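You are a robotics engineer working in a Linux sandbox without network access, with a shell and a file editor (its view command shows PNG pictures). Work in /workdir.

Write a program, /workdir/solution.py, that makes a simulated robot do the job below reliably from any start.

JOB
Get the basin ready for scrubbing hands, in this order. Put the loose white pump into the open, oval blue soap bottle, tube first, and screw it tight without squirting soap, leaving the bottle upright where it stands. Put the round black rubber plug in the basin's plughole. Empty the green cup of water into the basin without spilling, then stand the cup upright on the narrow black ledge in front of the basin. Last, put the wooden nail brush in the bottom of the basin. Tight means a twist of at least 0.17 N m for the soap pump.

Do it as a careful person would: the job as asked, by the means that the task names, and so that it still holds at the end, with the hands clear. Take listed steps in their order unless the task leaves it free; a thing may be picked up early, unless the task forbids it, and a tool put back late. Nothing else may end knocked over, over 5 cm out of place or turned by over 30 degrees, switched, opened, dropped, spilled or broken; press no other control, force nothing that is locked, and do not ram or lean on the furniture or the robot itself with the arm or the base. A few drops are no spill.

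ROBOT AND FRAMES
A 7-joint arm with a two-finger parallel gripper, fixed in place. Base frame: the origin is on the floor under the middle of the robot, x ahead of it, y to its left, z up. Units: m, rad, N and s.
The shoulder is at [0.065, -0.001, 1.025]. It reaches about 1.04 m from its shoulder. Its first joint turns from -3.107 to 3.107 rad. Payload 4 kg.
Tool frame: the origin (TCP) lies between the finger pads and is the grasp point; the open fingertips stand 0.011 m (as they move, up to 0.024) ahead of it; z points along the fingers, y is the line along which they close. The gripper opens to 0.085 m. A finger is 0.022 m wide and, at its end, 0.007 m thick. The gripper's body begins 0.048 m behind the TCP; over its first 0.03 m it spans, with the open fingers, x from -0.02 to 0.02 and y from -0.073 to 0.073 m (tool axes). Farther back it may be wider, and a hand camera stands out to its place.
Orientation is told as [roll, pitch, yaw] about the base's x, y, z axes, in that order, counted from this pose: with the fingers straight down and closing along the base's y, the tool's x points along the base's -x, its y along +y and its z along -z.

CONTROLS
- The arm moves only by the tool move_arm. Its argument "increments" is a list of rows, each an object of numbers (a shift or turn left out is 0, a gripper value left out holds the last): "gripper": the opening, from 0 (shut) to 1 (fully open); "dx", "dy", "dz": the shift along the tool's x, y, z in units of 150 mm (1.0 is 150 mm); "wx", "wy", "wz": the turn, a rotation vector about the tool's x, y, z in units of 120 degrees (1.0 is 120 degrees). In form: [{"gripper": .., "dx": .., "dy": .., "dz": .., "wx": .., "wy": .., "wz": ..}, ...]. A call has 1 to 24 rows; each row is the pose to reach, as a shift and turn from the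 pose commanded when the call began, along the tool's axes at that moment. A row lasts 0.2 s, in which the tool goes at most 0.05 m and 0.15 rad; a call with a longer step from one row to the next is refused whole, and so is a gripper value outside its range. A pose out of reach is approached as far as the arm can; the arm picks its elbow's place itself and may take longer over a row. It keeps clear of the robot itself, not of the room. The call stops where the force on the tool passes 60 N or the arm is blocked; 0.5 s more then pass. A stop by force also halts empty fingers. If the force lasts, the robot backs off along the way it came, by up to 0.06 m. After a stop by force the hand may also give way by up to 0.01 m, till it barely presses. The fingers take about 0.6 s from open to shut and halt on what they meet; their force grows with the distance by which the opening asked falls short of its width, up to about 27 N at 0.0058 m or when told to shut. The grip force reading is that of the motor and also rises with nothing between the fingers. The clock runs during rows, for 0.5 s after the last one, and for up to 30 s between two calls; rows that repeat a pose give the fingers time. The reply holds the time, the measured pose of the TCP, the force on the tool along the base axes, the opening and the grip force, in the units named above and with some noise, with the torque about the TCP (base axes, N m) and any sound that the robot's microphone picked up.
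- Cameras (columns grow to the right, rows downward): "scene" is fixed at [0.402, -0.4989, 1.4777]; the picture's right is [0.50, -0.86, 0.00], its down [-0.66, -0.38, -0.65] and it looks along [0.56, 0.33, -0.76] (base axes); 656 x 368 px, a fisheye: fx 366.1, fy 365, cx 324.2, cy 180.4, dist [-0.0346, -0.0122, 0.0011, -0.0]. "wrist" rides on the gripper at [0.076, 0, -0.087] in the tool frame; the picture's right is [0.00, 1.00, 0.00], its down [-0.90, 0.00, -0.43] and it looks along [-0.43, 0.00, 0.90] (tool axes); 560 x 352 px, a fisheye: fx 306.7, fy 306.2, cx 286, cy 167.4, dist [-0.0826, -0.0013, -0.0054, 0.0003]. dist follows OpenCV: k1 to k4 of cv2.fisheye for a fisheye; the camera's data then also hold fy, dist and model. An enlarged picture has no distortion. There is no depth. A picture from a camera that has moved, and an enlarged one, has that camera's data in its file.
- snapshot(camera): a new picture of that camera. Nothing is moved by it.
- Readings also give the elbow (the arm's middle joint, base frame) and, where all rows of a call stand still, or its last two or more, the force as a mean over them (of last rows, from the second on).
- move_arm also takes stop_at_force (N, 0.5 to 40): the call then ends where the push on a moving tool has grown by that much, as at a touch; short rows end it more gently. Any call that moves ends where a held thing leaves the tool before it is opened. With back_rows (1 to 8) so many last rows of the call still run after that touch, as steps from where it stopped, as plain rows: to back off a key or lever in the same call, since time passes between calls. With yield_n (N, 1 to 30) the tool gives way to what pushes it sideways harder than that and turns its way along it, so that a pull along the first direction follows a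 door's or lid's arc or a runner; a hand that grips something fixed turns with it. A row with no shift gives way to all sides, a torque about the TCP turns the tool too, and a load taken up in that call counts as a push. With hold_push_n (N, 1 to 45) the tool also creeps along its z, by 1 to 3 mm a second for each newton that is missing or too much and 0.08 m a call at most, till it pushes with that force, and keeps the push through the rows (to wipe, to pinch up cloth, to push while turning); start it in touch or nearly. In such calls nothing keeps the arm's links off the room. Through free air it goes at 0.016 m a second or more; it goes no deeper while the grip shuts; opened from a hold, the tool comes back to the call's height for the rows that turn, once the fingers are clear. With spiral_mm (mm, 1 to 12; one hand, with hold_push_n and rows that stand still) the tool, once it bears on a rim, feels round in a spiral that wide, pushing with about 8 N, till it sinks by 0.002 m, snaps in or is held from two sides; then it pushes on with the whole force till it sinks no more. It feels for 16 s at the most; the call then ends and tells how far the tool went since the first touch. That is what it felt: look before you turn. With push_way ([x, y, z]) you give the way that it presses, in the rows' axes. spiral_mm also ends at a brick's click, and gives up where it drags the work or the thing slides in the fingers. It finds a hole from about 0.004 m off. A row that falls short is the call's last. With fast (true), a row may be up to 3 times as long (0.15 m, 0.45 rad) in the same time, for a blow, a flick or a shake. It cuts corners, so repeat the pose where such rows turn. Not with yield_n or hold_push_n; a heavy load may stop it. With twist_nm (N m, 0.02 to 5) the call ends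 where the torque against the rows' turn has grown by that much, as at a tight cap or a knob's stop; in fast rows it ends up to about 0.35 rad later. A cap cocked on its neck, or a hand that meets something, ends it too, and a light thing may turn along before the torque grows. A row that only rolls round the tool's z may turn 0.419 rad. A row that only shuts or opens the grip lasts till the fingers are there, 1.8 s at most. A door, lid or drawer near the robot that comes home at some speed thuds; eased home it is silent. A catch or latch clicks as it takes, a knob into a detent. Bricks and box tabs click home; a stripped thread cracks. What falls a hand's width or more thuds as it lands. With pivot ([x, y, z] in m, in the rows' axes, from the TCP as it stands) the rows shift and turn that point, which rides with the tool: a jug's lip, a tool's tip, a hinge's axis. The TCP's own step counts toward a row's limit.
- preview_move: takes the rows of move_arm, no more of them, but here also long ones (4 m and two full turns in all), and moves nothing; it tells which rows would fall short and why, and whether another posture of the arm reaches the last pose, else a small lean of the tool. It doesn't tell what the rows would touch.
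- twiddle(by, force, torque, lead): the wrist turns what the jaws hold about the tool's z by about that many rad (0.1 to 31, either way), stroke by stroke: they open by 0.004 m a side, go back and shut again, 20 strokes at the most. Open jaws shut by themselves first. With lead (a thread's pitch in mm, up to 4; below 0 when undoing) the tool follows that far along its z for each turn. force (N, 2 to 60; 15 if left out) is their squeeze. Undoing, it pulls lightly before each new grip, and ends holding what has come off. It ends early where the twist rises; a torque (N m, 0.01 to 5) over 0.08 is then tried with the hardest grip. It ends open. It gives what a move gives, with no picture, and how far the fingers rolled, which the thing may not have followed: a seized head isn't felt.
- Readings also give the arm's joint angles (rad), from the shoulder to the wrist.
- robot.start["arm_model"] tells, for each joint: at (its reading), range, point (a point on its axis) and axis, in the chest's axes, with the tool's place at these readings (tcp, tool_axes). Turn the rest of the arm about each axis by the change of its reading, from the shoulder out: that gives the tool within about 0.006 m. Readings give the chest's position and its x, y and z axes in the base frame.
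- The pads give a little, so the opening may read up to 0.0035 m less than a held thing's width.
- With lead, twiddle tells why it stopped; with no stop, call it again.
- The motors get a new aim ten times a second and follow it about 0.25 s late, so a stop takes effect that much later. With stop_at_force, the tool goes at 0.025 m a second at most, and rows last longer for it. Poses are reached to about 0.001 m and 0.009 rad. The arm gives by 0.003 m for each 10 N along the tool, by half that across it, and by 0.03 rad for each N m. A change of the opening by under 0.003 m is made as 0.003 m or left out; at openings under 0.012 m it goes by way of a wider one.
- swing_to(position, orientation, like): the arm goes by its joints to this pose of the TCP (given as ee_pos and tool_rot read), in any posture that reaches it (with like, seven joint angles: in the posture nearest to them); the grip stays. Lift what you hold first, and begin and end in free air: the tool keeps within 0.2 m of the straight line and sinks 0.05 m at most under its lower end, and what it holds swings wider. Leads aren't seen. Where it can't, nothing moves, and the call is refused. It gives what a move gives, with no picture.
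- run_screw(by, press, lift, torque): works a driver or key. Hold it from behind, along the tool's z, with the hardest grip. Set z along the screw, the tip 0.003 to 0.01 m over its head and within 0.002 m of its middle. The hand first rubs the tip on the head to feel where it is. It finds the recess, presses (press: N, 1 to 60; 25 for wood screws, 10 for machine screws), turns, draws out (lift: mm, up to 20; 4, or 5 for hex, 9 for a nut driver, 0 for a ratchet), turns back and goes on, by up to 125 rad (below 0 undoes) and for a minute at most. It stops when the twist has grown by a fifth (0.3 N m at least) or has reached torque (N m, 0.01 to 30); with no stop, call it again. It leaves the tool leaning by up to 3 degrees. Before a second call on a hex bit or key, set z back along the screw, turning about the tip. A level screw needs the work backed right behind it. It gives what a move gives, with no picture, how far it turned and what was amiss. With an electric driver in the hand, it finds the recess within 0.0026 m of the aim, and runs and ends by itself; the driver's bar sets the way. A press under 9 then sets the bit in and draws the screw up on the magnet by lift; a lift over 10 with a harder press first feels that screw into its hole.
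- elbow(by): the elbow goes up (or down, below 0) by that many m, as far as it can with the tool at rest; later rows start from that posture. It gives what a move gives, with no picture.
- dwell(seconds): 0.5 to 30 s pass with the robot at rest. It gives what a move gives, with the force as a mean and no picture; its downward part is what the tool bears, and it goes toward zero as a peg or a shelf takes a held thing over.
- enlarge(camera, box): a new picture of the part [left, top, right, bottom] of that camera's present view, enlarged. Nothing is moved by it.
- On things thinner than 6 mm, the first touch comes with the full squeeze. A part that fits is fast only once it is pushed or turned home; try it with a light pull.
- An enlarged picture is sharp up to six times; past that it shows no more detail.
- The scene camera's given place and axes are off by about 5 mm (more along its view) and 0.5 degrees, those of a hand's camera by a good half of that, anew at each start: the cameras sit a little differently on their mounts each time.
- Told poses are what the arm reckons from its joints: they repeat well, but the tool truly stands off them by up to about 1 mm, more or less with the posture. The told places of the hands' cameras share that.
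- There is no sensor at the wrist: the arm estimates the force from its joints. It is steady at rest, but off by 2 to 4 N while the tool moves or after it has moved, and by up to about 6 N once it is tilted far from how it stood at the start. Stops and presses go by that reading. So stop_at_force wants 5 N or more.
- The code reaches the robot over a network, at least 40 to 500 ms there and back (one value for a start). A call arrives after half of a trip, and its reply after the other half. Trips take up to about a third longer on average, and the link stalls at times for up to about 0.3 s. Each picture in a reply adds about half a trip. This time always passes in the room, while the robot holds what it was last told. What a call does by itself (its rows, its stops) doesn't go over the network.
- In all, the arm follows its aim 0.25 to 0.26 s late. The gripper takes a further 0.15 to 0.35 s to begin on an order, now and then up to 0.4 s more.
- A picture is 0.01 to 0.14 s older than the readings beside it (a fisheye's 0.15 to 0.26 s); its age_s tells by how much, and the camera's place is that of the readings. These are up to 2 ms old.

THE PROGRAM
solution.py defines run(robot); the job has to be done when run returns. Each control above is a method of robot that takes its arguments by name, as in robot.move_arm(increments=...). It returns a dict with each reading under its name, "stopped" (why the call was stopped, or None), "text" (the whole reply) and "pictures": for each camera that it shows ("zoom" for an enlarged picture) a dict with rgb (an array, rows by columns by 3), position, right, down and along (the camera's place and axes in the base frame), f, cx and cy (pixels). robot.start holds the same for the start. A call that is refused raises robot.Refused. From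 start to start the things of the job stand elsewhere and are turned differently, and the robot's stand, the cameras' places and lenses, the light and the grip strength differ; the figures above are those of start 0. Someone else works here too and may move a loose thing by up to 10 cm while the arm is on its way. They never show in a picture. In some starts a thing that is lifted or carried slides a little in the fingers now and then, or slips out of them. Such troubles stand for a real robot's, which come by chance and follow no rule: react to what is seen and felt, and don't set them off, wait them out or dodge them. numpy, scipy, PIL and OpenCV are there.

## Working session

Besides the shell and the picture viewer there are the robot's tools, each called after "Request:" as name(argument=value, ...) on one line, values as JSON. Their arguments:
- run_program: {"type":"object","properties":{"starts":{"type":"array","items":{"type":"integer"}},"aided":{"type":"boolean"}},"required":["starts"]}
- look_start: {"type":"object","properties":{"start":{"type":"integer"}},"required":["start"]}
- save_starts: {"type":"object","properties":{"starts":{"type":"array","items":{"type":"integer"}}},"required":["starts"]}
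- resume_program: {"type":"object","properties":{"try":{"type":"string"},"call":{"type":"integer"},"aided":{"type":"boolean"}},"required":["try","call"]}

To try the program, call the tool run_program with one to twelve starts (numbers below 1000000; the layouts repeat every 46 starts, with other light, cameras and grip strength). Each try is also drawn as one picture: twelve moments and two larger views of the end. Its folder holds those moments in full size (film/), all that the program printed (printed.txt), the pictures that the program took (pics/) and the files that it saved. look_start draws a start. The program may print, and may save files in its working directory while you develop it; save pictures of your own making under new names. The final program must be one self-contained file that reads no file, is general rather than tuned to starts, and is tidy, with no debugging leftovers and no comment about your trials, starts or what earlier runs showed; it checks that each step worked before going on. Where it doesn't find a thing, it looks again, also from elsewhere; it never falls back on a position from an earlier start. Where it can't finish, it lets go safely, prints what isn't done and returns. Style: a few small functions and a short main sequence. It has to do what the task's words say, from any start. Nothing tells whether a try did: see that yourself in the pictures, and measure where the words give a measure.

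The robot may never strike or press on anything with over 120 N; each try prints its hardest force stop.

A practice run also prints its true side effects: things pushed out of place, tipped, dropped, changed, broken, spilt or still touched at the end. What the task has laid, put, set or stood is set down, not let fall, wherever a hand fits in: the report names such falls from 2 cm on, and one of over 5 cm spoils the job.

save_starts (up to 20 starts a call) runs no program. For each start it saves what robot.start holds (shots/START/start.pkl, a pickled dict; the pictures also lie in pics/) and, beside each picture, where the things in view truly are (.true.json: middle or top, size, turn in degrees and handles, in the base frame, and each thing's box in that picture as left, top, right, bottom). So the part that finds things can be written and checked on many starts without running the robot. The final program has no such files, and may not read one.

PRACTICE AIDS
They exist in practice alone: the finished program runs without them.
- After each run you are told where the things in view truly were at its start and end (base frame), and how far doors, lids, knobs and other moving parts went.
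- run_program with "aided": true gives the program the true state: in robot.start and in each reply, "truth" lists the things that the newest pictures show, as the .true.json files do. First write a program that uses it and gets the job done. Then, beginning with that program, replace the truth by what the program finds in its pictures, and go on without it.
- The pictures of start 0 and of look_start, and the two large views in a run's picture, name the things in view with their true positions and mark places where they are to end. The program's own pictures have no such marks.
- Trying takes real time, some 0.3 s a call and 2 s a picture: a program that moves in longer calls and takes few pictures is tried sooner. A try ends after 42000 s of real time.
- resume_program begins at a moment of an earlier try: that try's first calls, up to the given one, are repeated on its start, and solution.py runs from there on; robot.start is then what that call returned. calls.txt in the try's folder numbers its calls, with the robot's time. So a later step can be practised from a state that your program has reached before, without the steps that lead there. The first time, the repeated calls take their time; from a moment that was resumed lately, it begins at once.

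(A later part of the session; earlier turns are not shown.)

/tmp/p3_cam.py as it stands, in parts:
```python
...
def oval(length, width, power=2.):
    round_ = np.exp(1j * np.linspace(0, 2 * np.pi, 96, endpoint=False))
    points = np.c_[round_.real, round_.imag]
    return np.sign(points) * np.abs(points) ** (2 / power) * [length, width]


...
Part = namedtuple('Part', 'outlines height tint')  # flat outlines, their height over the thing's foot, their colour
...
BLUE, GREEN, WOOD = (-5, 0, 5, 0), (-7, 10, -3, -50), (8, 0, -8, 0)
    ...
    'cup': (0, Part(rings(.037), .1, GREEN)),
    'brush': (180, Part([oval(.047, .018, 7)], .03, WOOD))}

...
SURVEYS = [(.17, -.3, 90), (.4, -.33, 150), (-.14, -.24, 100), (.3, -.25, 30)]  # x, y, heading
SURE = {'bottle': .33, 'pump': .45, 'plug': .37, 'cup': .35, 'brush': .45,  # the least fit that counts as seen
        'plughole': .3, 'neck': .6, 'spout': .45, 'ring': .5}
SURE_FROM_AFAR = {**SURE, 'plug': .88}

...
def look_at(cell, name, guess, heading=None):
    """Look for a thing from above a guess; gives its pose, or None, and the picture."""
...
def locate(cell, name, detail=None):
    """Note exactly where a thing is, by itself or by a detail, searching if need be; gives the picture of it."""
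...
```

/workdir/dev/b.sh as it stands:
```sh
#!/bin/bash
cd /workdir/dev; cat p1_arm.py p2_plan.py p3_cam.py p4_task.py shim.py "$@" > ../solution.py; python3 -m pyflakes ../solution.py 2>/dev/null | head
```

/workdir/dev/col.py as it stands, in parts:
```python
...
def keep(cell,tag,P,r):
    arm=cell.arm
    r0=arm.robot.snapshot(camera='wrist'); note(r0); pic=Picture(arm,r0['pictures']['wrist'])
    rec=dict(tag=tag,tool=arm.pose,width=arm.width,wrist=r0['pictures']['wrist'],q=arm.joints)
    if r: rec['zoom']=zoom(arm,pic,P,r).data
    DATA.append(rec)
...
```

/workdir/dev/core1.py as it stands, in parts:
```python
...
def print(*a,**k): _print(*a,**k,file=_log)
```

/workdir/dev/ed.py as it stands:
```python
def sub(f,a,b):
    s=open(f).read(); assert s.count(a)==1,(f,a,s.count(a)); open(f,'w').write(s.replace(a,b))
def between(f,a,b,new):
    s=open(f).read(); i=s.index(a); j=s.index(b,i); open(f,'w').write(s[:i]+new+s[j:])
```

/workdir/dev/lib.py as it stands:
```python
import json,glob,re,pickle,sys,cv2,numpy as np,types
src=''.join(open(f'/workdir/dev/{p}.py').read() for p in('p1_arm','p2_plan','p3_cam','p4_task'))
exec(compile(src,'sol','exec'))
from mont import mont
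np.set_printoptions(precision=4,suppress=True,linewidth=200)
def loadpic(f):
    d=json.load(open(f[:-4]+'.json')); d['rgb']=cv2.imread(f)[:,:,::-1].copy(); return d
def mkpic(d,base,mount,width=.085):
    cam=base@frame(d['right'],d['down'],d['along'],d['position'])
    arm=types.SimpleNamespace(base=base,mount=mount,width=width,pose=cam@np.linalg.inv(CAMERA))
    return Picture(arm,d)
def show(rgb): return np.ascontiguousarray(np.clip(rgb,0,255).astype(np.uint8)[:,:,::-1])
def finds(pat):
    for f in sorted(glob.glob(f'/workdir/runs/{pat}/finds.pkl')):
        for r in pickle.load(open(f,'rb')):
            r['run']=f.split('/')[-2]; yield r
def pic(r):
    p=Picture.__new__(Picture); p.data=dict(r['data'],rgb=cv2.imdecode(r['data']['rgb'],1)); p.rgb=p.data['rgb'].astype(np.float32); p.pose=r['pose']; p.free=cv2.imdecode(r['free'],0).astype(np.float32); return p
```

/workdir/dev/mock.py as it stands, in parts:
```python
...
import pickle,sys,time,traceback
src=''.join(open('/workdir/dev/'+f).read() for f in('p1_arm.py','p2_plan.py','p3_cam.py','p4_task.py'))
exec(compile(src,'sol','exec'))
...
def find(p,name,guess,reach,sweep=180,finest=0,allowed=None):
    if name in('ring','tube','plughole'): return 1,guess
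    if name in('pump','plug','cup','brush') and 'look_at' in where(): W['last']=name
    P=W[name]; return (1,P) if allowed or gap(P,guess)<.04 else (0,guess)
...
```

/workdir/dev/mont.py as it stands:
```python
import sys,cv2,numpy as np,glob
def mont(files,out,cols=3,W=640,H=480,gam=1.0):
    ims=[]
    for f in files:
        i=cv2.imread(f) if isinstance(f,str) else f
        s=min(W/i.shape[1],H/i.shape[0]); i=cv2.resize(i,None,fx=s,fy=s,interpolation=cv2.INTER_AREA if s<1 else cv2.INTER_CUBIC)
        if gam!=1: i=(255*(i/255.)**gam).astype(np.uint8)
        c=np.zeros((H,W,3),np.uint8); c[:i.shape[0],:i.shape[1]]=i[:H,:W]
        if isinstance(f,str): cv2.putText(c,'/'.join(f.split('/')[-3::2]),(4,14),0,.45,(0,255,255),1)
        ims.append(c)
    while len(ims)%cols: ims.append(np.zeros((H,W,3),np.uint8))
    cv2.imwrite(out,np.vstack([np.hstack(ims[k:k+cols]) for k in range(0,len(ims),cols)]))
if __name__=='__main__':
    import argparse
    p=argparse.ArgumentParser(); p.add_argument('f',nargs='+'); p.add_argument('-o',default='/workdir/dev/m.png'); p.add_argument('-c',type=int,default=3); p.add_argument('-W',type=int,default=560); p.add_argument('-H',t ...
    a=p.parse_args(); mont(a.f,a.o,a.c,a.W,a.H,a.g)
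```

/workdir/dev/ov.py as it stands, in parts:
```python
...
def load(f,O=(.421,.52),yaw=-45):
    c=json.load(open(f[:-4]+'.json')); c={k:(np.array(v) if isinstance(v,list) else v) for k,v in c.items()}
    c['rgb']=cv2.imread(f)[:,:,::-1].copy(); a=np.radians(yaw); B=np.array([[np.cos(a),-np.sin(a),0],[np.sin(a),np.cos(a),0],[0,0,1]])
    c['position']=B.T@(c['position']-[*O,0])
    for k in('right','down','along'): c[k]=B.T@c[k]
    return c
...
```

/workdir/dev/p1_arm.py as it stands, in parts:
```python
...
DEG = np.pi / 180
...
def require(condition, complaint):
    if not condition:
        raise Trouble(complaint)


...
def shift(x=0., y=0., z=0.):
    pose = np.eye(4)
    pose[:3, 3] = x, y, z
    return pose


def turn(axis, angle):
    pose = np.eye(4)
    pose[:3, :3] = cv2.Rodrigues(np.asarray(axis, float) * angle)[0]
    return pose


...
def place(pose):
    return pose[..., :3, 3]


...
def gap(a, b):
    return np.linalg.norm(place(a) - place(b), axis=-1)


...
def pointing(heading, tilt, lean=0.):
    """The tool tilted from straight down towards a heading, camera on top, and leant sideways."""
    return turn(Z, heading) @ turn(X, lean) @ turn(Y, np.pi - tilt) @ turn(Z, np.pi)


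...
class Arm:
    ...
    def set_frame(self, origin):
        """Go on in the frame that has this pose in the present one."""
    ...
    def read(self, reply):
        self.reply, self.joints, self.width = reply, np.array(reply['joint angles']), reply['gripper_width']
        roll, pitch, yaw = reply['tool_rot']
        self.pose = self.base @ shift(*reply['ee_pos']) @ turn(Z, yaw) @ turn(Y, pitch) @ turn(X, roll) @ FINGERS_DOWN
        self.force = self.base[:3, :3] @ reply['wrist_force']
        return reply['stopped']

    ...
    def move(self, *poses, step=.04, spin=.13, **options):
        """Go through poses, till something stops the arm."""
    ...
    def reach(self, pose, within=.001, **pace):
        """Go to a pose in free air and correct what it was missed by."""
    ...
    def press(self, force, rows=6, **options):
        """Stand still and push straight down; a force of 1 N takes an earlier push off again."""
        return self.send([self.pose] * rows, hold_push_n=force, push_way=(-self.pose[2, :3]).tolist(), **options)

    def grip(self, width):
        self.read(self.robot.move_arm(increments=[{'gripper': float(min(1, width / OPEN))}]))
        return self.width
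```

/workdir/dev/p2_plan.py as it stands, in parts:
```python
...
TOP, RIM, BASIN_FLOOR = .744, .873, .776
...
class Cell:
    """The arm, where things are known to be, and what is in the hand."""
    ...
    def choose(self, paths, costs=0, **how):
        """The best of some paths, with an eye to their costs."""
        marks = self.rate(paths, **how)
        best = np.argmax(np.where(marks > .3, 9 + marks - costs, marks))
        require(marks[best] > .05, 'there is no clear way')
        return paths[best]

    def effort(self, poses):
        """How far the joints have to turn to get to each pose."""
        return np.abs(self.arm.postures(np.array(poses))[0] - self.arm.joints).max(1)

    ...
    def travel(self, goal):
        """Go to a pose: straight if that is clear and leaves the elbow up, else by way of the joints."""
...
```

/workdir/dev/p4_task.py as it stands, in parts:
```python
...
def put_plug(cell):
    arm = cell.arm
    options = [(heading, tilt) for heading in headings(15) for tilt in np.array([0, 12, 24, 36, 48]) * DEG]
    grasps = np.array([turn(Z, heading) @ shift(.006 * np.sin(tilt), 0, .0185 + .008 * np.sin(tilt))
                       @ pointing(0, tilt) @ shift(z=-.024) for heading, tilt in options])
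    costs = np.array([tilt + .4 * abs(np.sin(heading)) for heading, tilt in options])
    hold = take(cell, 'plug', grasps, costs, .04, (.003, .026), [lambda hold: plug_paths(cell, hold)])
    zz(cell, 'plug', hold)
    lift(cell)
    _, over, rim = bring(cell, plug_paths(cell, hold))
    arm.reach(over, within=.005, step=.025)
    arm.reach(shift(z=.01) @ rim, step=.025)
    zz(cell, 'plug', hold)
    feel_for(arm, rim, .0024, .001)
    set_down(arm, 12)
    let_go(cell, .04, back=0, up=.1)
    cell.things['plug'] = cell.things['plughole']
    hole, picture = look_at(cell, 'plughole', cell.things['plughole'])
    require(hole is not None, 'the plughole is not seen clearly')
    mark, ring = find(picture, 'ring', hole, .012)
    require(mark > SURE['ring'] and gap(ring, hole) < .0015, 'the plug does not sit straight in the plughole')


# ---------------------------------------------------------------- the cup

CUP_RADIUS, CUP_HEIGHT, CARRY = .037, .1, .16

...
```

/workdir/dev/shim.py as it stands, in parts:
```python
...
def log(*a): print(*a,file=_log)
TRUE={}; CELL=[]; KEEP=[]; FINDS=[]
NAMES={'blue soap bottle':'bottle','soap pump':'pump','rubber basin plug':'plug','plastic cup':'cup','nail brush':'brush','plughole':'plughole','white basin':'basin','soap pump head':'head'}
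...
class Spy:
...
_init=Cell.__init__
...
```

View /workdir/dev/v.png

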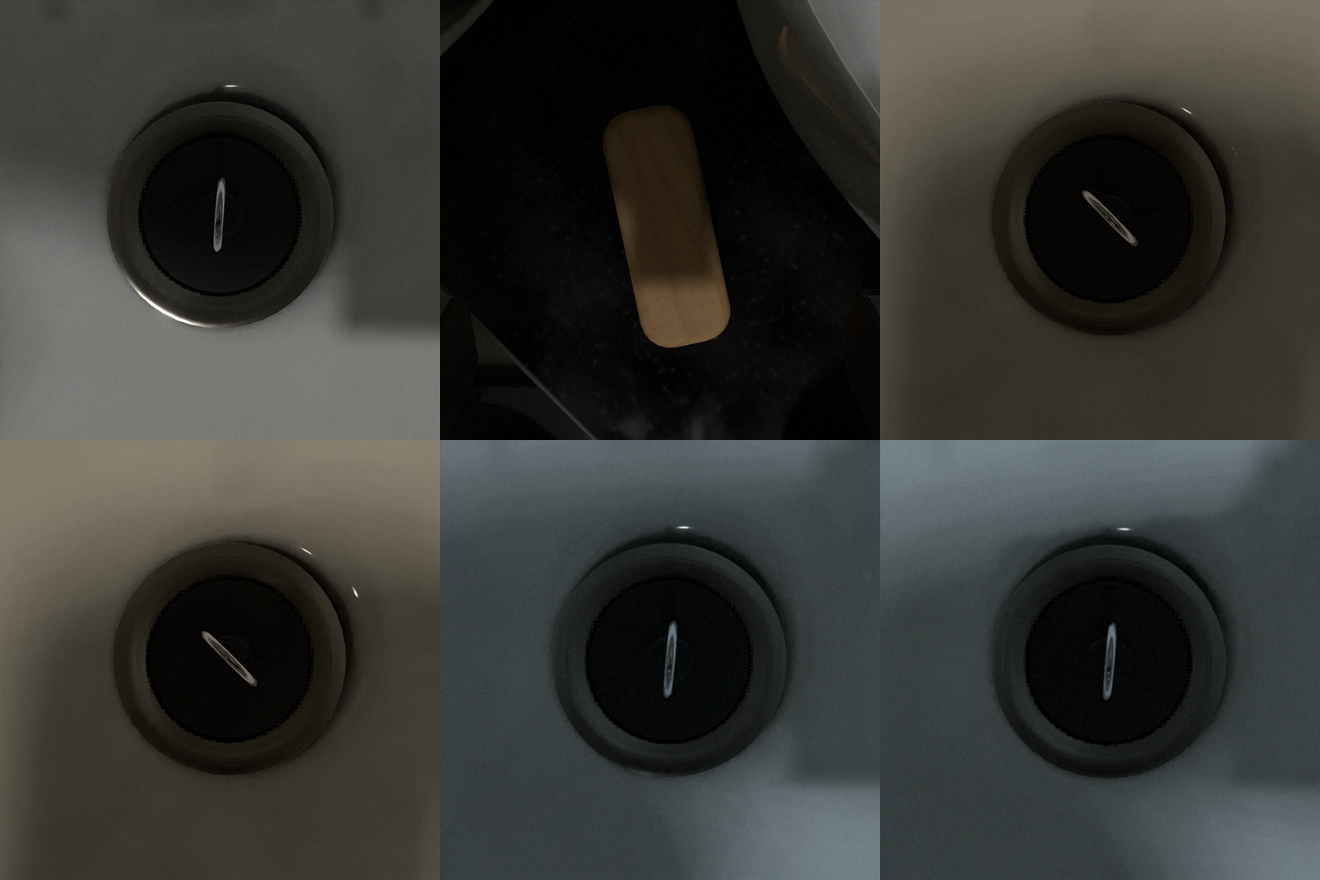

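```bash
cd /workdir/dev && cat > t41.py <<'E'
from lib import *
for r in finds('03[047]*'):
    if r['where'] not in('look_at<put_plug','look_at<locate<put_plug'): continue
    f=r['finds'][0]; p=pic(r); hole=shift(*f['guess'][:2,3],.772)
    L=open('/workdir/runs/%s/log.txt'%r['run']).read().split('\n')
    tilt=[l.split('tilt')[1].split()[0] for l in L if l.startswith('  f look_at<locate<put_plug') or l.startswith('  f put_plug ring')][0]
    m,P=find(p,'plug',hole,.02,finest=.0002); m2,R=find(p,'ring',P,.012,finest=.0002)
    print(r['run'],'tilt',tilt,'plug %.2f off %.1f'%(m,gap(P,hole)*1000),'ring %.2f off %.1f'%(m2,gap(R,P)*1000),'ring-hole %.1f'%(gap(R,hole)*1000))
E
python3 t41.py; python3 - <<'E'
import pickle,numpy as np,cv2
F=[f for f in pickle.load(open('/workdir/runs/037_start200/finds.pkl','rb')) if f['where'].startswith('look_at') and f['finds'][0]['name']=='brush']
cv2.imwrite('/workdir/dev/v.png',np.hstack([cv2.resize(cv2.imdecode(f['data']['rgb'],1),(440,440)) for f in F[1:3]])[...,::-1])
E
```

```text
030_start201 tilt 2 plug 0.80 off 0.5 ring 0.70 off 0.9 ring-hole 0.4
030_start202 tilt 3 plug 0.71 off 1.0 ring 0.56 off 1.7 ring-hole 0.7
030_start204 tilt 3 plug 1.15 off 0.5 ring 0.64 off 1.1 ring-hole 0.8
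030_start205 tilt 7 plug 1.22 off 1.6 ring 0.53 off 2.5 ring-hole 0.9
034_start200 tilt 9 plug 1.03 off 1.2 ring 0.55 off 3.3 ring-hole 2.0
034_start201 tilt 0 plug 0.82 off 0.5 ring 0.69 off 0.2 ring-hole 0.3
034_start205 tilt 0 plug 1.06 off 0.2 ring 0.54 off 0.1 ring-hole 0.2
034_start212 tilt 1 plug 0.46 off 1.8 ring 0.57 off 1.7 ring-hole 0.3
034_start212 tilt 1 plug 0.13 off 14.7 ring 0.14 off 11.5 ring-hole 25.0
034_start212 tilt 1 plug 0.21 off 9.7 ring 0.25 off 18.2 ring-hole 25.5
034_start213 tilt 13 plug 0.71 off 2.1 ring 0.50 off 5.8 ring-hole 3.7
034_start214 tilt 13 plug 0.63 off 2.6 ring 0.53 off 6.0 ring-hole 3.3
034_start215 tilt 2 plug 0.99 off 0.5 ring 0.55 off 0.3 ring-hole 0.3
034_start216 tilt 14 plug 0.94 off 2.5 ring 0.48 off 3.9 ring-hole 1.6
034_start218 tilt 12 plug 0.46 off 1.1 ring 0.52 off 4.4 ring-hole 3.3
034_start218 tilt 12 plug 0.10 off 14.5 ring 0.09 off 2.1 ring-hole 15.3
034_start218 tilt 12 plug 0.10 off 11.4 ring 0.14 off 16.6 ring-hole 7.7
037_start200 tilt 0 plug 0.81 off 0.5 ring 0.56 off 0.1 ring-hole 0.4
037_start201 tilt 2 plug 0.87 off 0.5 ring 0.71 off 1.0 ring-hole 0.5
037_start212 tilt 2 plug 1.00 off 0.5 ring 0.53 off 0.5 ring-hole 0.2
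037_start213 tilt 0 plug 0.65 off 0.0 ring 0.68 off 0.7 ring-hole 0.7
037_start217 tilt 0 plug 0.46 off 1.9 ring 0.57 off 1.8 ring-hole 0.3
037_start217 tilt 0 plug 0.45 off 0.5 ring 0.58 off 0.5 ring-hole 0.2
037_start217 tilt 0 plug 0.45 off 1.7 ring 0.58 off 1.4 ring-hole 0.4
037_start217 tilt 0 plug 0.46 off 1.7 ring 0.56 off 1.8 ring-hole 0.0
037_start218 tilt 0 plug 0.61 off 0.5 ring 0.64 off 0.3 ring-hole 0.4
037_start218 tilt 0 plug 0.51 off 1.5 ring 0.63 off 1.5 ring-hole 0.0
037_start218 tilt 0 plug 0.51 off 1.4 ring 0.65 off 1.9 ring-hole 0.6
037_start218 tilt 0 plug 0.62 off 0.5 ring 0.63 off 0.7 ring-hole 0.3
```

View /workdir/dev/v.png

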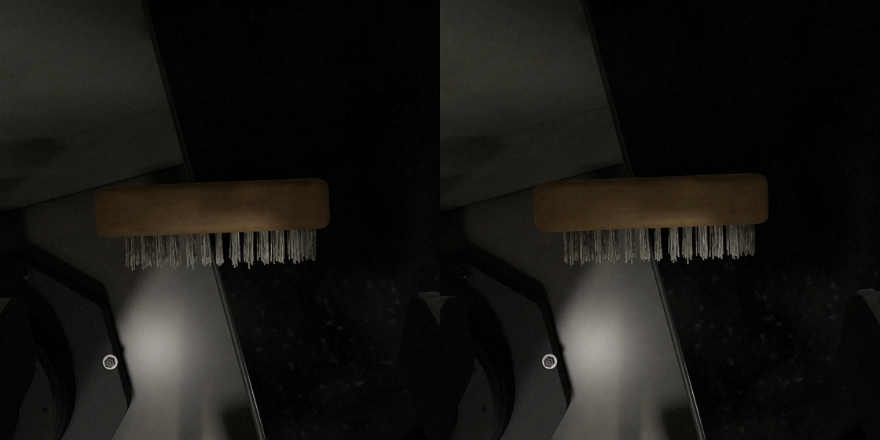

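```bash
cd /workdir/dev && python3 - <<'E'
from ed import *
between('p4_task.py',"    cell.things['plug'] = cell.things['plughole']\n","\n\n# ---------------------------------------------------------------- the cup","""    hole = cell.things['plug'] = cell.things['plughole']
    mark, ring = find(look_at(cell, 'plughole', hole)[1], 'ring', hole, .012, finest=.0002)
    require(mark > SURE['ring'] and gap(ring, hole) < .0015, 'the plug does not sit straight in the plughole')
""")
sub('p3_cam.py',"'cup': .35, 'brush': .45,","'cup': .35, 'brush': .33,")
sub('p3_cam.py',"'ring': .5}","'ring': .42}")
sub('p3_cam.py',"{**SURE, 'plug': .88}","{**SURE, 'plug': .88, 'brush': .45}")
E
cat t22.py | head -20; python3 t22.py '03*' | cut -c1-250; grep -n "" ../runs/037_start200/calls.txt | awk -F: '$1>=338 && $1<=352' | cut -c1-120;  grep -n "58[0-9]\.[0-9]" ../runs/037_start200/calls.txt | cut -c1-100
```

```text
from lib import *
import collections
D=collections.defaultdict(list)
for r in finds(sys.argv[1]):
    for f in r['finds']:
        if f['true'] is not None:
            good=np.hypot(*(place(f['found'])-place(f['true']))[:2])<.02
            D[(r['where'].split('<')[0],f['name'],bool(good))].append(int(100*f['mark']))
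for k in sorted(D):
    if k[2]: print(*k[:2],len(D[k]),sorted(D[k])[:7],'| false',sorted(D.get((*k[:2],False),[]))[-7:])
find_washstand washstand 34 [25, 25, 25, 25, 28, 33, 35] | false []
get_bearings basin 34 [60, 64, 65, 65, 66, 67, 67] | false []
look_at bottle 196 [16, 17, 17, 19, 21, 21, 22] | false [21, 21, 22, 22, 22]
look_at brush 53 [40, 41, 41, 41, 42, 42, 42] | false [33]
look_at cup 30 [52, 72, 72, 72, 72, 74, 76] | false []
look_at neck 65 [87, 88, 93, 93, 94, 94, 94] | false []
look_at plug 40 [45, 47, 63, 70, 73, 80, 82] | false [17, 18, 20, 22, 26, 27, 28]
look_at plughole 148 [30, 32, 33, 33, 33, 35, 38] | false []
look_at pump 43 [60, 62, 65, 66, 66, 66, 66] | false []
look_at ring 50 [2, 6, 11, 18, 29, 32, 33] | false []
look_at spout 138 [56, 57, 58, 58, 60, 61, 62] | false []
still_there brush 51 [56, 60, 61, 61, 63, 65, 66] | false [15, 34]
still_there cup 45 [69, 74, 74, 76, 76, 77, 77] | false []
still_there plug 78 [63, 64, 73, 73, 74, 75, 75] | false [15, 23]
still_there pump 123 [69, 70, 72, 72, 72, 72, 73] | false []
survey bottle 56 [37, 38, 39, 39, 40, 41, 41] | false [29, 29, 30, 31]
survey brush 127 [39, 59, 59, 60, 61, 61, 63] | false [36, 37, 37, 37, 40, 42, 42]
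survey cup 90 [26, 61, 62, 63, 64, 64, 64] | false [23, 23, 25, 26]
survey plug 70 [56, 61, 62, 73, 78, 80, 105] | false [70, 71, 71, 71, 71, 72, 74]
survey pump 43 [65, 67, 67, 67, 69, 70, 70] | false []
338:338 574.2 s move_arm
339:339 574.4 s snapshot
340:340 577.5 s move_arm
341:341 577.6 s snapshot
342:342 579.6 s move_arm
343:343 579.7 s snapshot
344:344 581.7 s move_arm
345:345 583.4 s move_arm
346:346 583.6 s snapshot
347:347 585.9 s move_arm
348:348 587.1 s move_arm
349:349 588.0 s move_arm
350:350 589.4 s move_arm
351:351 591.1 s move_arm
352:352 595.6 s move_arm
344:344 581.7 s move_arm
345:345 583.4 s move_arm
346:346 583.6 s snapshot
347:347 585.9 s move_arm
348:348 587.1 s move_arm
349:349 588.0 s move_arm
350:350 589.4 s move_arm
```

```bash
cd /workdir/dev && sed -i "s/'cup': .35, 'brush': .33,/'cup': .35, 'brush': .36,/" p3_cam.py; ls x*.py; cat x4.py | head -30; cat x2.py; ls ../runs/037_start200 | head
```

```text
x1.py
x2.py
x3.py
x4.py
def elbow_test(cell):
    arm=cell.arm
    for P,Q in ((shift(.1,-.2,1.0)@pointing(1.5,0),turn(Z,-2.4)),(shift(.05,-.1,1.0)@pointing(2.2,1.0),turn(Z,-1.9)),(shift(.05,-.1,1.0)@pointing(.8,1.0),turn(Z,1.9)),(shift(.1,-.3,1.05)@pointing(1.5,0.1),turn(Z,-2.4))):
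        cell.travel(P); arm.move(P@Q)
        for by in (.3,.3):
            before=arm.pose; e=arm.reply['elbow']
            r=arm.robot.elbow(by=by); arm.read(r); log('T',e,r['elbow'],'tool moved %.4f %.3f'%(gap(before,arm.pose),angle_between(before,arm.pose)),arm.postures(arm.pose[None])[0][0].round(1))
STEPS=[STEPS[0],(elbow_test,[],'')]
STEPS=STEPS[:2]
calls.txt
film
film.png
finds.pkl
keep.pkl
log.txt
pics
printed.txt
solution.py
```

```bash
cd /workdir/dev && cat > mkres.py <<'E'
# mkres.py run_dir name first_step : state as kept when `name` was first gripped
import pickle,sys,base64,zlib,numpy as np
d,name,step=sys.argv[1:4]
k=[r for r in pickle.load(open(f'/workdir/runs/{d}/keep.pkl','rb')) if r['name']==name][0]
s=pickle.load(open('/workdir/shots/%d/start.pkl'%(int(d.split('start')[1])%46),'rb'))
lens={a:b for a,b in k['wrist'].items() if a in('f','fy','cx','cy','dist','model')}
st=dict(base=k['base'].tolist(),mount=k['mount'].tolist(),things={n:p.tolist() for n,p in k['things'].items()},model=s['arm_model'],lens=lens)
open('xr.py','w').write(f'''
ST={st!r}
STEPS=STEPS[{step}:]
_spy=Spy.__init__
def spy(s,r):
    _spy(s,r); s.start=dict(r.start,arm_model=ST['model'],pictures=dict(wrist=dict(ST['lens'],rgb=np.zeros((352,560,3)))))
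Spy.__init__=spy
def init(self,robot):
    _init(self,robot); CELL[:]=[self]; self.arm.set_frame(np.linalg.inv(ST['base'])); self.arm.mount=np.array(ST['mount']); self.things.update({{n:np.array(p) for n,p in ST['things'].items()}})
Cell.__init__=init
''')
E
python3 mkres.py 037_start200 brush 5 && ./b.sh xr.py && head -c 600 xr.py
```

```text
ST={'base': [[0.7071067811865475, -0.7071067811865476, 0.0, 0.02049686842217376], [0.7071067811865476, 0.7071067811865475, 0.0, -0.7672883491689168], [0.0, 0.0, 1.0, 0.0], [0.0, 0.0, 0.0, 1.0]], 'mount': [[1.0, 0.0, 0.0, 0.0008748462605486252], [0.0, 1.0, 0.0, 0.0030940300519412926], [0.0, 0.0, 1.0, -0.0023396114258752492], [0.0, 0.0, 0.0, 1.0]], 'things': {'plughole': [[1.0, 0.0, 0.0, 0.0021685425075266603], [0.0, 1.0, 0.0, -0.0076741746022089856], [0.0, 0.0, 1.0, 0.772], [0.0, 0.0, 0.0, 1.0]], 'bottle': [[-0.9723699203976766, -0.2334453638559052, 0.0, 0.002178098615409426], [0.2334453638559
```

Request:
resume_program(try="037_start200", call=351, aided=true)

```text
start 200: the program crashed; ended at 591 s after 0 calls; force stops 0; side effects: nail brush tipped; nail brush was dropped, not set down; nail brush was let fall 9 cm into its place; picture: runs/038_start200/film.png
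truly, at the start (base frame, m): blue soap bottle middle [0.36, 0.37, 0.805], turned -51.0 degrees; rubber basin plug middle [0.464, 0.245, 0.763], turned 143.0 degrees; plughole top [0.525, 0.55, 0.772], turned -45.0 degrees; plastic cup middle [0.581, -0.065, 0.794], turned 120.0 degrees; white basin middle [0.527, 0.556, 0.808], turned -45.0 degrees; basin ledge top [0.355, 0.383, 0.744], turned -45.0 degrees; nail brush middle [0.269, 0.51, 0.761], turned -78.0 degrees; basin top [0.527, 0.556, 0.78], turned -45.0 degrees
truly, at the end (base frame, m): blue soap bottle middle [0.352, 0.377, 0.805], turned -59.0 degrees; rubber basin plug middle [0.525, 0.55, 0.791], turned 101.0 degrees; plughole top [0.525, 0.55, 0.772], turned -45.0 degrees; plastic cup middle [0.498, 0.243, 0.794], turned 160.0 degrees; white basin middle [0.527, 0.556, 0.808], turned -45.0 degrees; basin ledge top [0.355, 0.383, 0.744], turned -45.0 degrees; nail brush middle [0.2, 0.457, 0.762], turned -148.0 degrees; basin top [0.527, 0.556, 0.78], turned -45.0 degrees; soap pump head middle [0.351, 0.385, 0.895], slid to -0.0 (shut 0.0, open 0.011); soap pump middle [0.352, 0.377, 0.813], turned -178.0 degrees; tap knob middle [0.603, 0.626, 1.034], turned to 0.0 degrees (shut 0.0, open 90.0)
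truly, parts that move: tap knob turns from 0 (shut) to 90 (open) degrees: 0 at the start, 0 to 0 on the way, 0 at the end; soap pump head slides from 0 (shut) to 11 (open) mm: -0 at the start, -0 to 0.6 on the way, -0 at the end; spare pump head slides from 0 (shut) to 11 (open) mm: -0 at the start, -0 to -0 on the way, -0 at the end
9622, 0.2722, 0.0004], [0.0003, -0.0005, 1.0]], 'slides': [False, False, False, False, False, False, False], 'tcp': [0.1553, 0.3428, 0.0982], 'tool_axes': [[-1.0, 0.0003, 0.0003], [0.0003, 1.0, 0.0005], [-0.0003, 0.0005, -1.0]]}, 'lens': {'f': 306.7, 'cx': 286.0, 'cy': 167.4, 'fy': 306.2, 'dist': array([-0.0826, -0.0013, -0.0054,  0.0003]), 'model': 'fisheye'}}
                                                                                                                                                                                                                                                                                                                                                                                                                                                                                                                                                                                                                                                                                                                                                                                                                                                                                                                                                                                                                                                                                                                                                                                                                                                                                                                                                                                                                                                                                                                                                                                                                                                                                                                                                                   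                                                                                                                                                                                                                                                                                                                                           ^^^^^
NameError: name 'array' is not defined. Did you mean: 'carry'? Or did you forget to import 'array'?
```

```bash
cd /workdir/dev && sed -i 's/^ST={st!r}/array=np.array; ST={st!r}/' mkres.py && python3 mkres.py 037_start200 brush 5 && ./b.sh xr.py && python3 -c "exec(open('/workdir/solution.py').read())"; rm -f log.txt
```

```text
(no output)
```

Request:
resume_program(try="037_start200", call=351, aided=true)

```text
start 200: the program ran to its end; ended at 649 s after 31 calls; force stops 0; side effects: nail brush tipped; picture: runs/039_start200/film.png
truly, at the start (base frame, m): blue soap bottle middle [0.36, 0.37, 0.805], turned -51.0 degrees; rubber basin plug middle [0.464, 0.245, 0.763], turned 143.0 degrees; plughole top [0.525, 0.55, 0.772], turned -45.0 degrees; plastic cup middle [0.581, -0.065, 0.794], turned 120.0 degrees; white basin middle [0.527, 0.556, 0.808], turned -45.0 degrees; basin ledge top [0.355, 0.383, 0.744], turned -45.0 degrees; nail brush middle [0.269, 0.51, 0.761], turned -78.0 degrees; basin top [0.527, 0.556, 0.78], turned -45.0 degrees
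truly, at the end (base frame, m): blue soap bottle middle [0.352, 0.377, 0.805], turned -59.0 degrees; rubber basin plug middle [0.525, 0.55, 0.791], turned 101.0 degrees; plughole top [0.525, 0.55, 0.772], turned -45.0 degrees; plastic cup middle [0.498, 0.243, 0.794], turned 160.0 degrees; white basin middle [0.527, 0.556, 0.808], turned -45.0 degrees; basin ledge top [0.355, 0.383, 0.744], turned -45.0 degrees; nail brush middle [0.55, 0.494, 0.799], turned -143.0 degrees; basin top [0.527, 0.556, 0.78], turned -45.0 degrees; soap pump head middle [0.351, 0.385, 0.895], slid to -0.0 (shut 0.0, open 0.011); soap pump middle [0.352, 0.377, 0.813], turned -178.0 degrees; tap knob middle [0.603, 0.626, 1.034], turned to 0.0 degrees (shut 0.0, open 90.0)
truly, parts that move: soap pump head slides from 0 (shut) to 11 (open) mm: -0 at the start, -0 to -0 on the way, -0 at the end; tap knob turns from 0 (shut) to 90 (open) degrees: 0 at the start, 0 to 0 on the way, 0 at the end
```

```bash
cd /workdir && python3 - <<'E'
import json,glob
t=json.load(open(glob.glob('shots/0/pics/*scene.true.json')[0]))
for x in (t['things'] if isinstance(t,dict) else t):
    if x['name'] in('basin','nail brush','plughole','white basin'): print(x)
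E
grep -hE "^  f look_at<locate<put_brush|^  H brush" runs/03[479]*/log.txt | cut -c1-150; ls runs/039_start200/pics | tail -4; tail -12 runs/039_start200/calls.txt
```

```text
{'name': 'plughole', 'top': [0.525, 0.549, 0.772], 'size': [0.052, 0.052], 'yaw': -45.0}
{'name': 'white basin', 'centre': [0.528, 0.556, 0.808], 'size': [0.474, 0.35, 0.129], 'yaw': -45.0, 'tilt': 0, 'foot_top_z': [0.744, 0.873], 'box': [-3, 101, 122, 219]}
{'name': 'nail brush', 'centre': [0.218, 0.567, 0.761], 'size': [0.095, 0.036, 0.034], 'yaw': 16.0, 'tilt': 0, 'foot_top_z': [0.744, 0.778], 'box': [-6, 218, 18, 251]}
{'name': 'basin', 'top': [0.528, 0.556, 0.78], 'size': [0.24, 0.16], 'yaw': -45.0}
  H brush in tool [-0.1 -2.5  1.8] world [ 1.2  2.8 -0. ] tilt 1 expected 0 @ None None
  H brush in tool [-0.6 -0.6  0. ] world [0.  0.8 0. ] tilt 0 expected 0 @ None None
  H brush in tool [ 1.7 -0.2  3.2] world [-1.   1.4 -3.1] tilt 14 expected 12 @ None None
  f look_at<locate<put_brush brush 0.73 [-0.043  -0.0318] -28 off 20.8 err [0.1 0.1] -1  z 0.798 tilt 6 @None 0.7s
  f look_at<locate<put_brush brush 0.83 [-0.0433 -0.0313] -28 off 0.6 err [-0.2  0.6] -1  z 0.798 tilt 6 @None 0.7s
  H brush in tool [-1.3 -2.6  1.7] world [-0.1  3.4 -0. ] tilt 1 expected 0 @ None None
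  H brush in tool [-0.8  0.5 -1.3] world [1.1 0.6 1. ] tilt 90 expected 0 @ None None
  H brush in tool [-0.1  0.4 -1.1] world [ 0.5 -0.1  1.1] tilt 90 expected 0 @ None None
  f look_at<locate<put_brush brush 0.48 [-0.0626 -0.0299] -64 off 1.1 err [-0.3 -1.3] 0  z 0.799 tilt 93 @None 0.7s
  H brush in tool [-1.2 -3.   2.5] world [0.2 4.1 0. ] tilt 1 expected 0 @ None None
  H brush in tool [ 0.  -3.8  2.5] world [ 4.3 -1.3 -0.8] tilt 10 expected 12 @ None None
  f look_at<locate<put_brush brush 0.73 [ 0.0571 -0.0227] 59 off 10.7 err [ 0.1 -0. ] 1  z 0.798 tilt 4 @None 0.6s
  H brush in tool [ 0.4 -2.   0.4] world [-1.8  0.3  1. ] tilt 2 expected 0 @ None None
  H brush in tool [ 2.7 -0.2 -0. ] world [-2.5  1.   0. ] tilt 0 expected 0 @ None None
  H brush in tool [ 1.1  0.1 -0.5] world [-0.8 -0.8  0.5] tilt 12 expected 12 @ None None
  f look_at<locate<put_brush brush 0.61 [ 0.0456 -0.0217] 30 off 30.1 err [ 0.4 -0.2] 0  z 0.797 tilt 6 @None 0.6s
  f look_at<locate<put_brush brush 0.78 [ 0.0456 -0.0212] 30 off 0.6 err [0.4 0.3] 0  z 0.797 tilt 6 @None 0.6s
  H brush in tool [1.3 0.9 0.1] world [-0.7 -1.4  0. ] tilt 0 expected 0 @ None None
  H brush in tool [ 0.7  1.8 -0. ] world [-1.4 -1.3  0.6] tilt 0 expected 0 @ None None
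  f look_at<locate<put_brush brush 0.88 [0.0597 0.0048] -64 off 10.9 err [-0.5  1.6] -1  z 0.798 tilt 4 @None 0.7s
  H brush in tool [-0.7  0.3  0.2] world [-0.7 -0.4 -0. ] tilt 0 expected 0 @ None None
  H brush in tool [-0.7 -0.5 -0.5] world [-0.1  0.7  0.6] tilt 0 expected 0 @ None None
  f look_at<locate<put_brush brush 0.84 [-0.0429 -0.0512] -40 off 2.4 err [0.7 0.1] 0  z 0.799 tilt 5 @None 0.6s
  H brush in tool [-2.4 -5.7  0.6] world [ 2.6  5.6 -0. ] tilt 0 expected 0 @ None None
  H brush in tool [-0.6 -4.7 -0.4] world [-2.2 -4.3  0. ] tilt 0 expected 0 @ None None
  H brush in tool [-0.9 -5.5 -0.7] world [-4.9  2.6  0.1] tilt 0 expected 0 @ None None
  f look_at<locate<put_brush brush 0.77 [ 0.0566 -0.0184] 45 off 14.6 err [-0.  -1.2] 0  z 0.798 tilt 5 @None 0.7s
  f look_at<locate<put_brush brush 0.85 [ 0.0562 -0.018 ] 46 off 0.5 err [-0.4 -0.8] 1  z 0.798 tilt 5 @None 0.6s
  H brush in tool [-4.1 -6.1  0. ] world [1.2 7.2 0. ] tilt 0 expected 0 @ None None
  H brush in tool [-4.  -6.2  0.3] world [-2.6 -6.7 -1.7] tilt 11 expected 11 @ None None
  f look_at<locate<put_brush brush 0.81 [-0.0465 -0.0379] -45 off 14.5 err [1.4 0.9] 0  z 0.798 tilt 4 @None 0.7s
  f look_at<locate<put_brush brush 0.82 [-0.0463 -0.0381] -44 off 0.3 err [1.5 0.8] 1  z 0.798 tilt 4 @None 0.6s
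  H brush in tool [-0.7 -0.3  0.1] world [0.2 0.7 0. ] tilt 0 expected 0 @ None None
  H brush in tool [-4.7  7.1  5. ] world [-8.8  4.2  1. ] tilt 1 expected 0 @ None None
  H brush in tool [-3.9  7.7  5.5] world [-9.8  2.7  0.8] tilt 2 expected 0 @ None None
  f look_at<locate<put_brush brush 0.91 [ 0.0596 -0.0037] -77 off 10.4 err [-0.  -0.6] -1  z 0.798 tilt 4 @None 0.6s
  H brush in tool [ 1.2 -1.7 -0.7] world [-1.5  1.1  1. ] tilt 77 expected 0 @ None None
  H brush in tool [ 0.3 -0.9 -0.3] world [-0.7  0.4  0.6] tilt 66 expected 11 @ None None
  f look_at<locate<put_brush brush 0.52 [ 0.0586 -0.0306] 82 off 5.0 err [-1.5 -1.5] -0  z 0.799 tilt 92 @None 0.7s
429_zoom.json
429_zoom.png
432_wrist.json
432_wrist.png
371 631.3 s move_arm
372 631.4 s snapshot
373 634.0 s move_arm
374 635.5 s move_arm
375 636.8 s move_arm
376 638.8 s move_arm
377 640.9 s move_arm
378 642.1 s move_arm
379 642.2 s enlarge
380 646.0 s move_arm
381 648.4 s move_arm
382 648.5 s snapshot
```

View /workdir/runs/039_start200/film.png

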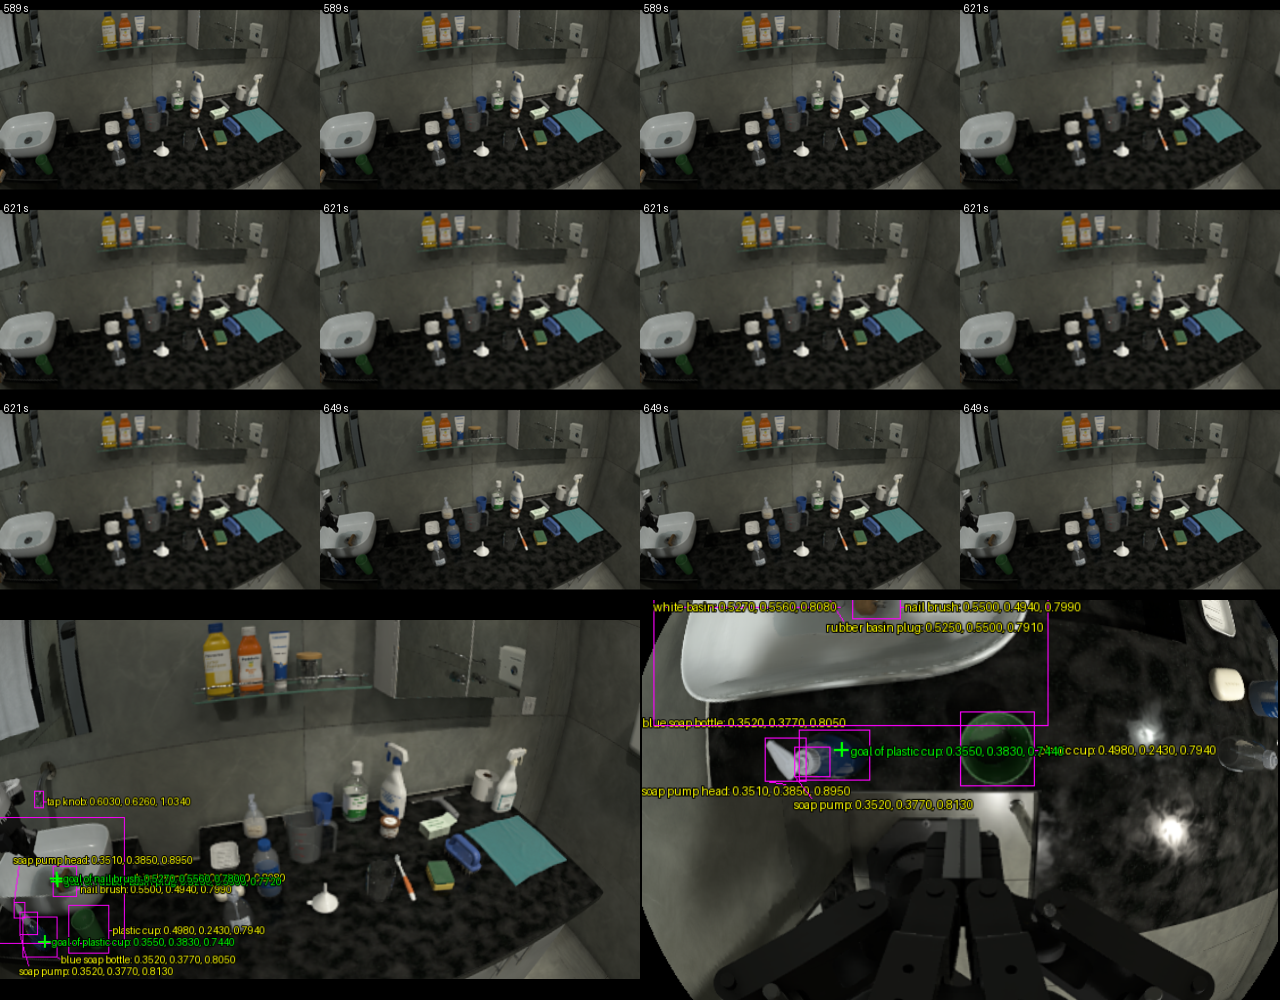

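```bash
cd /workdir/dev && python3 - <<'E'
from ed import *
sub('p3_cam.py',"""    'brush': (180, Part([oval(.047, .018, 7)], .03, WOOD))}""","""    'brush': (180, Part([oval(.047, .018, 7)], .03, WOOD)),
    'toppled brush': (360, Part([oval(.047, .0105, 9) + (0, .0065)], .034, WOOD))}""")
E
cat > t42.py <<'E'
from lib import *
for r in finds('03[479]*'):
    f=r['finds'][0]
    if not r['where'].startswith('look_at') or f['name']!='brush' or f['true'] is None: continue
    p=pic(r); out=[]
    for side in (0,np.pi):
        m,P=find(p,'toppled brush',f['found']@turn(Z,side),0,sweep=0); out.append('%.2f'%m)
    m,P=find(p,'toppled brush',f['found'],.012)
    print(r['run'],r['where'][-9:],'z %.3f'%f['true'][2,3],'upright %.2f'%f['mark'],out,'toppled %.2f'%m,(np.linalg.inv(f['found'])@P)[:2,3]*1000)
E
python3 t42.py | awk '{print}' | sort -k6 -n | cut -c1-110 | awk 'NR<=22 || NR%4==0'
```

```text
037_start200 ke<put_br z 0.762 upright 0.40 ['0.38', '0.07'] toppled 0.63 [-1.5247  1.0165]
037_start200 ke<put_br z 0.762 upright 0.41 ['0.42', '0.05'] toppled 0.62 [-1.0165  1.0165]
037_start200 ke<put_br z 0.762 upright 0.42 ['0.41', '0.04'] toppled 0.61 [-1.0165  1.0165]
037_start200 ke<put_br z 0.762 upright 0.42 ['0.43', '0.04'] toppled 0.64 [-1.0165  1.0165]
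037_start200 ke<put_br z 0.762 upright 0.42 ['0.45', '0.06'] toppled 0.65 [-1.0165  1.0165]
037_start200 ke<put_br z 0.762 upright 0.43 ['0.42', '0.03'] toppled 0.65 [-1.5247  1.0165]
037_start200 ke<put_br z 0.762 upright 0.43 ['0.42', '0.04'] toppled 0.63 [-1.5247  1.0165]
037_start200 ke<put_br z 0.762 upright 0.43 ['0.44', '0.06'] toppled 0.63 [-1.0165  1.0165]
037_start200 ke<put_br z 0.762 upright 0.44 ['0.41', '0.04'] toppled 0.63 [-1.0165  1.0165]
039_start200 ke<put_br z 0.762 upright 0.44 ['0.45', '0.05'] toppled 0.66 [-1.5247  1.0165]
034_start201 ke<put_br z 0.762 upright 0.48 ['0.55', '0.03'] toppled 0.71 [1.0165 1.0165]
034_start201 put_brush z 0.799 upright 0.48 ['0.58', '0.01'] toppled 0.71 [1.5247 0.5082]
034_start213 ke<put_br z 0.761 upright 0.49 ['0.22', '0.32'] toppled 0.52 [-10.673    1.0165]
039_start200 put_brush z 0.799 upright 0.52 ['0.66', '0.09'] toppled 0.80 [2.0329 0.5082]
034_start214 put_brush z 0.797 upright 0.61 ['0.45', '0.28'] toppled 0.42 [-0.5082 -2.0329]
034_start213 ke<put_br z 0.761 upright 0.71 ['0.35', '0.43'] toppled 0.48 [-0.5082 -0.5082]
034_start200 put_brush z 0.798 upright 0.73 ['0.51', '0.37'] toppled 0.49 [-0.5082 -2.0329]
034_start205 put_brush z 0.798 upright 0.73 ['0.42', '0.38'] toppled 0.52 [-0.     -1.0165]
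034_start213 ke<put_br z 0.761 upright 0.77 ['0.39', '0.55'] toppled 0.56 [-0.     -0.5082]
037_start201 put_brush z 0.798 upright 0.77 ['0.45', '0.44'] toppled 0.53 [-0.     -1.0165]
037_start213 ke<put_br z 0.761 upright 0.77 ['0.48', '0.39'] toppled 0.60 [0.5082 1.0165]
034_start201 ke<put_br z 0.761 upright 0.78 ['0.46', '0.45'] toppled 0.59 [-0.5082 -1.0165]
037_start213 ke<put_br z 0.761 upright 0.78 ['0.37', '0.51'] toppled 0.62 [-0.5082 -0.5082]
034_start200 ke<put_br z 0.761 upright 0.82 ['0.44', '0.45'] toppled 0.56 [-0.5082  0.5082]
034_start216 ke<put_br z 0.761 upright 0.83 ['0.49', '0.40'] toppled 0.56 [-0.5082 -0.5082]
034_start215 ke<put_br z 0.761 upright 0.85 ['0.45', '0.47'] toppled 0.60 [-0.5082  0.5082]
037_start212 ke<put_br z 0.761 upright 0.89 ['0.50', '0.50'] toppled 0.63 [-0.5082 -0.5082]
```

```bash
cd /workdir/dev && python3 mkres.py 039_start200 brush 5 && cat > x5.py <<'E'
NAMES['x']='x'
def T(cell,tag):
    r=cell.arm.robot.snapshot(camera='wrist'); t=TRUE['brush']; log('T',tag,place(cell.arm.base@shift(*t['centre'])),t['tilt'],t['yaw'])
def roll_test(cell):
    arm=cell.arm; cell.things['brush']=shift(.0586,-.0306,BASIN_FLOOR+.005)
    picture=locate(cell,'brush'); m,lying=find(picture,'toppled brush',cell.things['brush'],.012); log('T',m,lying)
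    touches=[lying@shift(0,.002,.036)@pointing(h,0)@shift(z=-.024) for h in (90*DEG,-90*DEG)]
    along=-.04*lying[:3,1]
    paths=np.array([[shift(z=.1)@t,shift(z=.012)@t,shift(*along)@t] for t in touches])
    path=cell.choose(paths,costs=cell.effort(paths[:,0])/10,width=0,ignore=['brush'])
    cell.travel(path[0]); arm.grip(0); arm.reach(path[1],step=.025); T(cell,'over')
    arm.press(5,rows=8); T(cell,'touch')
    for i in range(4):
        arm.move(shift(*along/4)@arm.pose,step=.004,hold_push_n=5); T(cell,i)
    arm.press(1,rows=3)
    arm.move(shift(z=.1)@arm.pose); T(cell,'end')
    locate(cell,'brush')
STEPS=[(roll_test,[],'')]
E
./b.sh xr.py x5.py
```

```text
(no output)
```

Request:
resume_program(try="039_start200", call=379, aided=true)

```text
start 200: the program ran to its end; ended at 691 s after 35 calls; force stops 0; side effects: nail brush tipped; picture: runs/040_start200/film.png
truly, at the start (base frame, m): blue soap bottle middle [0.36, 0.37, 0.805], turned -51.0 degrees; rubber basin plug middle [0.464, 0.245, 0.763], turned 143.0 degrees; plughole top [0.525, 0.55, 0.772], turned -45.0 degrees; plastic cup middle [0.581, -0.065, 0.794], turned 120.0 degrees; white basin middle [0.527, 0.556, 0.808], turned -45.0 degrees; basin ledge top [0.355, 0.383, 0.744], turned -45.0 degrees; nail brush middle [0.269, 0.51, 0.761], turned -78.0 degrees; basin top [0.527, 0.556, 0.78], turned -45.0 degrees
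truly, at the end (base frame, m): blue soap bottle middle [0.352, 0.377, 0.805], turned -59.0 degrees; rubber basin plug middle [0.525, 0.55, 0.791], turned 101.0 degrees; plughole top [0.525, 0.55, 0.772], turned -45.0 degrees; plastic cup middle [0.498, 0.243, 0.794], turned 160.0 degrees; white basin middle [0.527, 0.556, 0.808], turned -45.0 degrees; basin ledge top [0.355, 0.383, 0.744], turned -45.0 degrees; nail brush middle [0.569, 0.486, 0.799], turned -138.0 degrees; basin top [0.527, 0.556, 0.78], turned -45.0 degrees; soap pump head middle [0.351, 0.385, 0.895], slid to -0.0 (shut 0.0, open 0.011); soap pump middle [0.352, 0.377, 0.813], turned -178.0 degrees; tap knob middle [0.603, 0.626, 1.034], turned to 0.0 degrees (shut 0.0, open 90.0)
truly, parts that move: soap pump head slides from 0 (shut) to 11 (open) mm: -0 at the start, -0 to -0 on the way, -0 at the end; tap knob turns from 0 (shut) to 90 (open) degrees: 0 at the start, 0 to 0 on the way, 0 at the end
roll_test: there is no clear way
```

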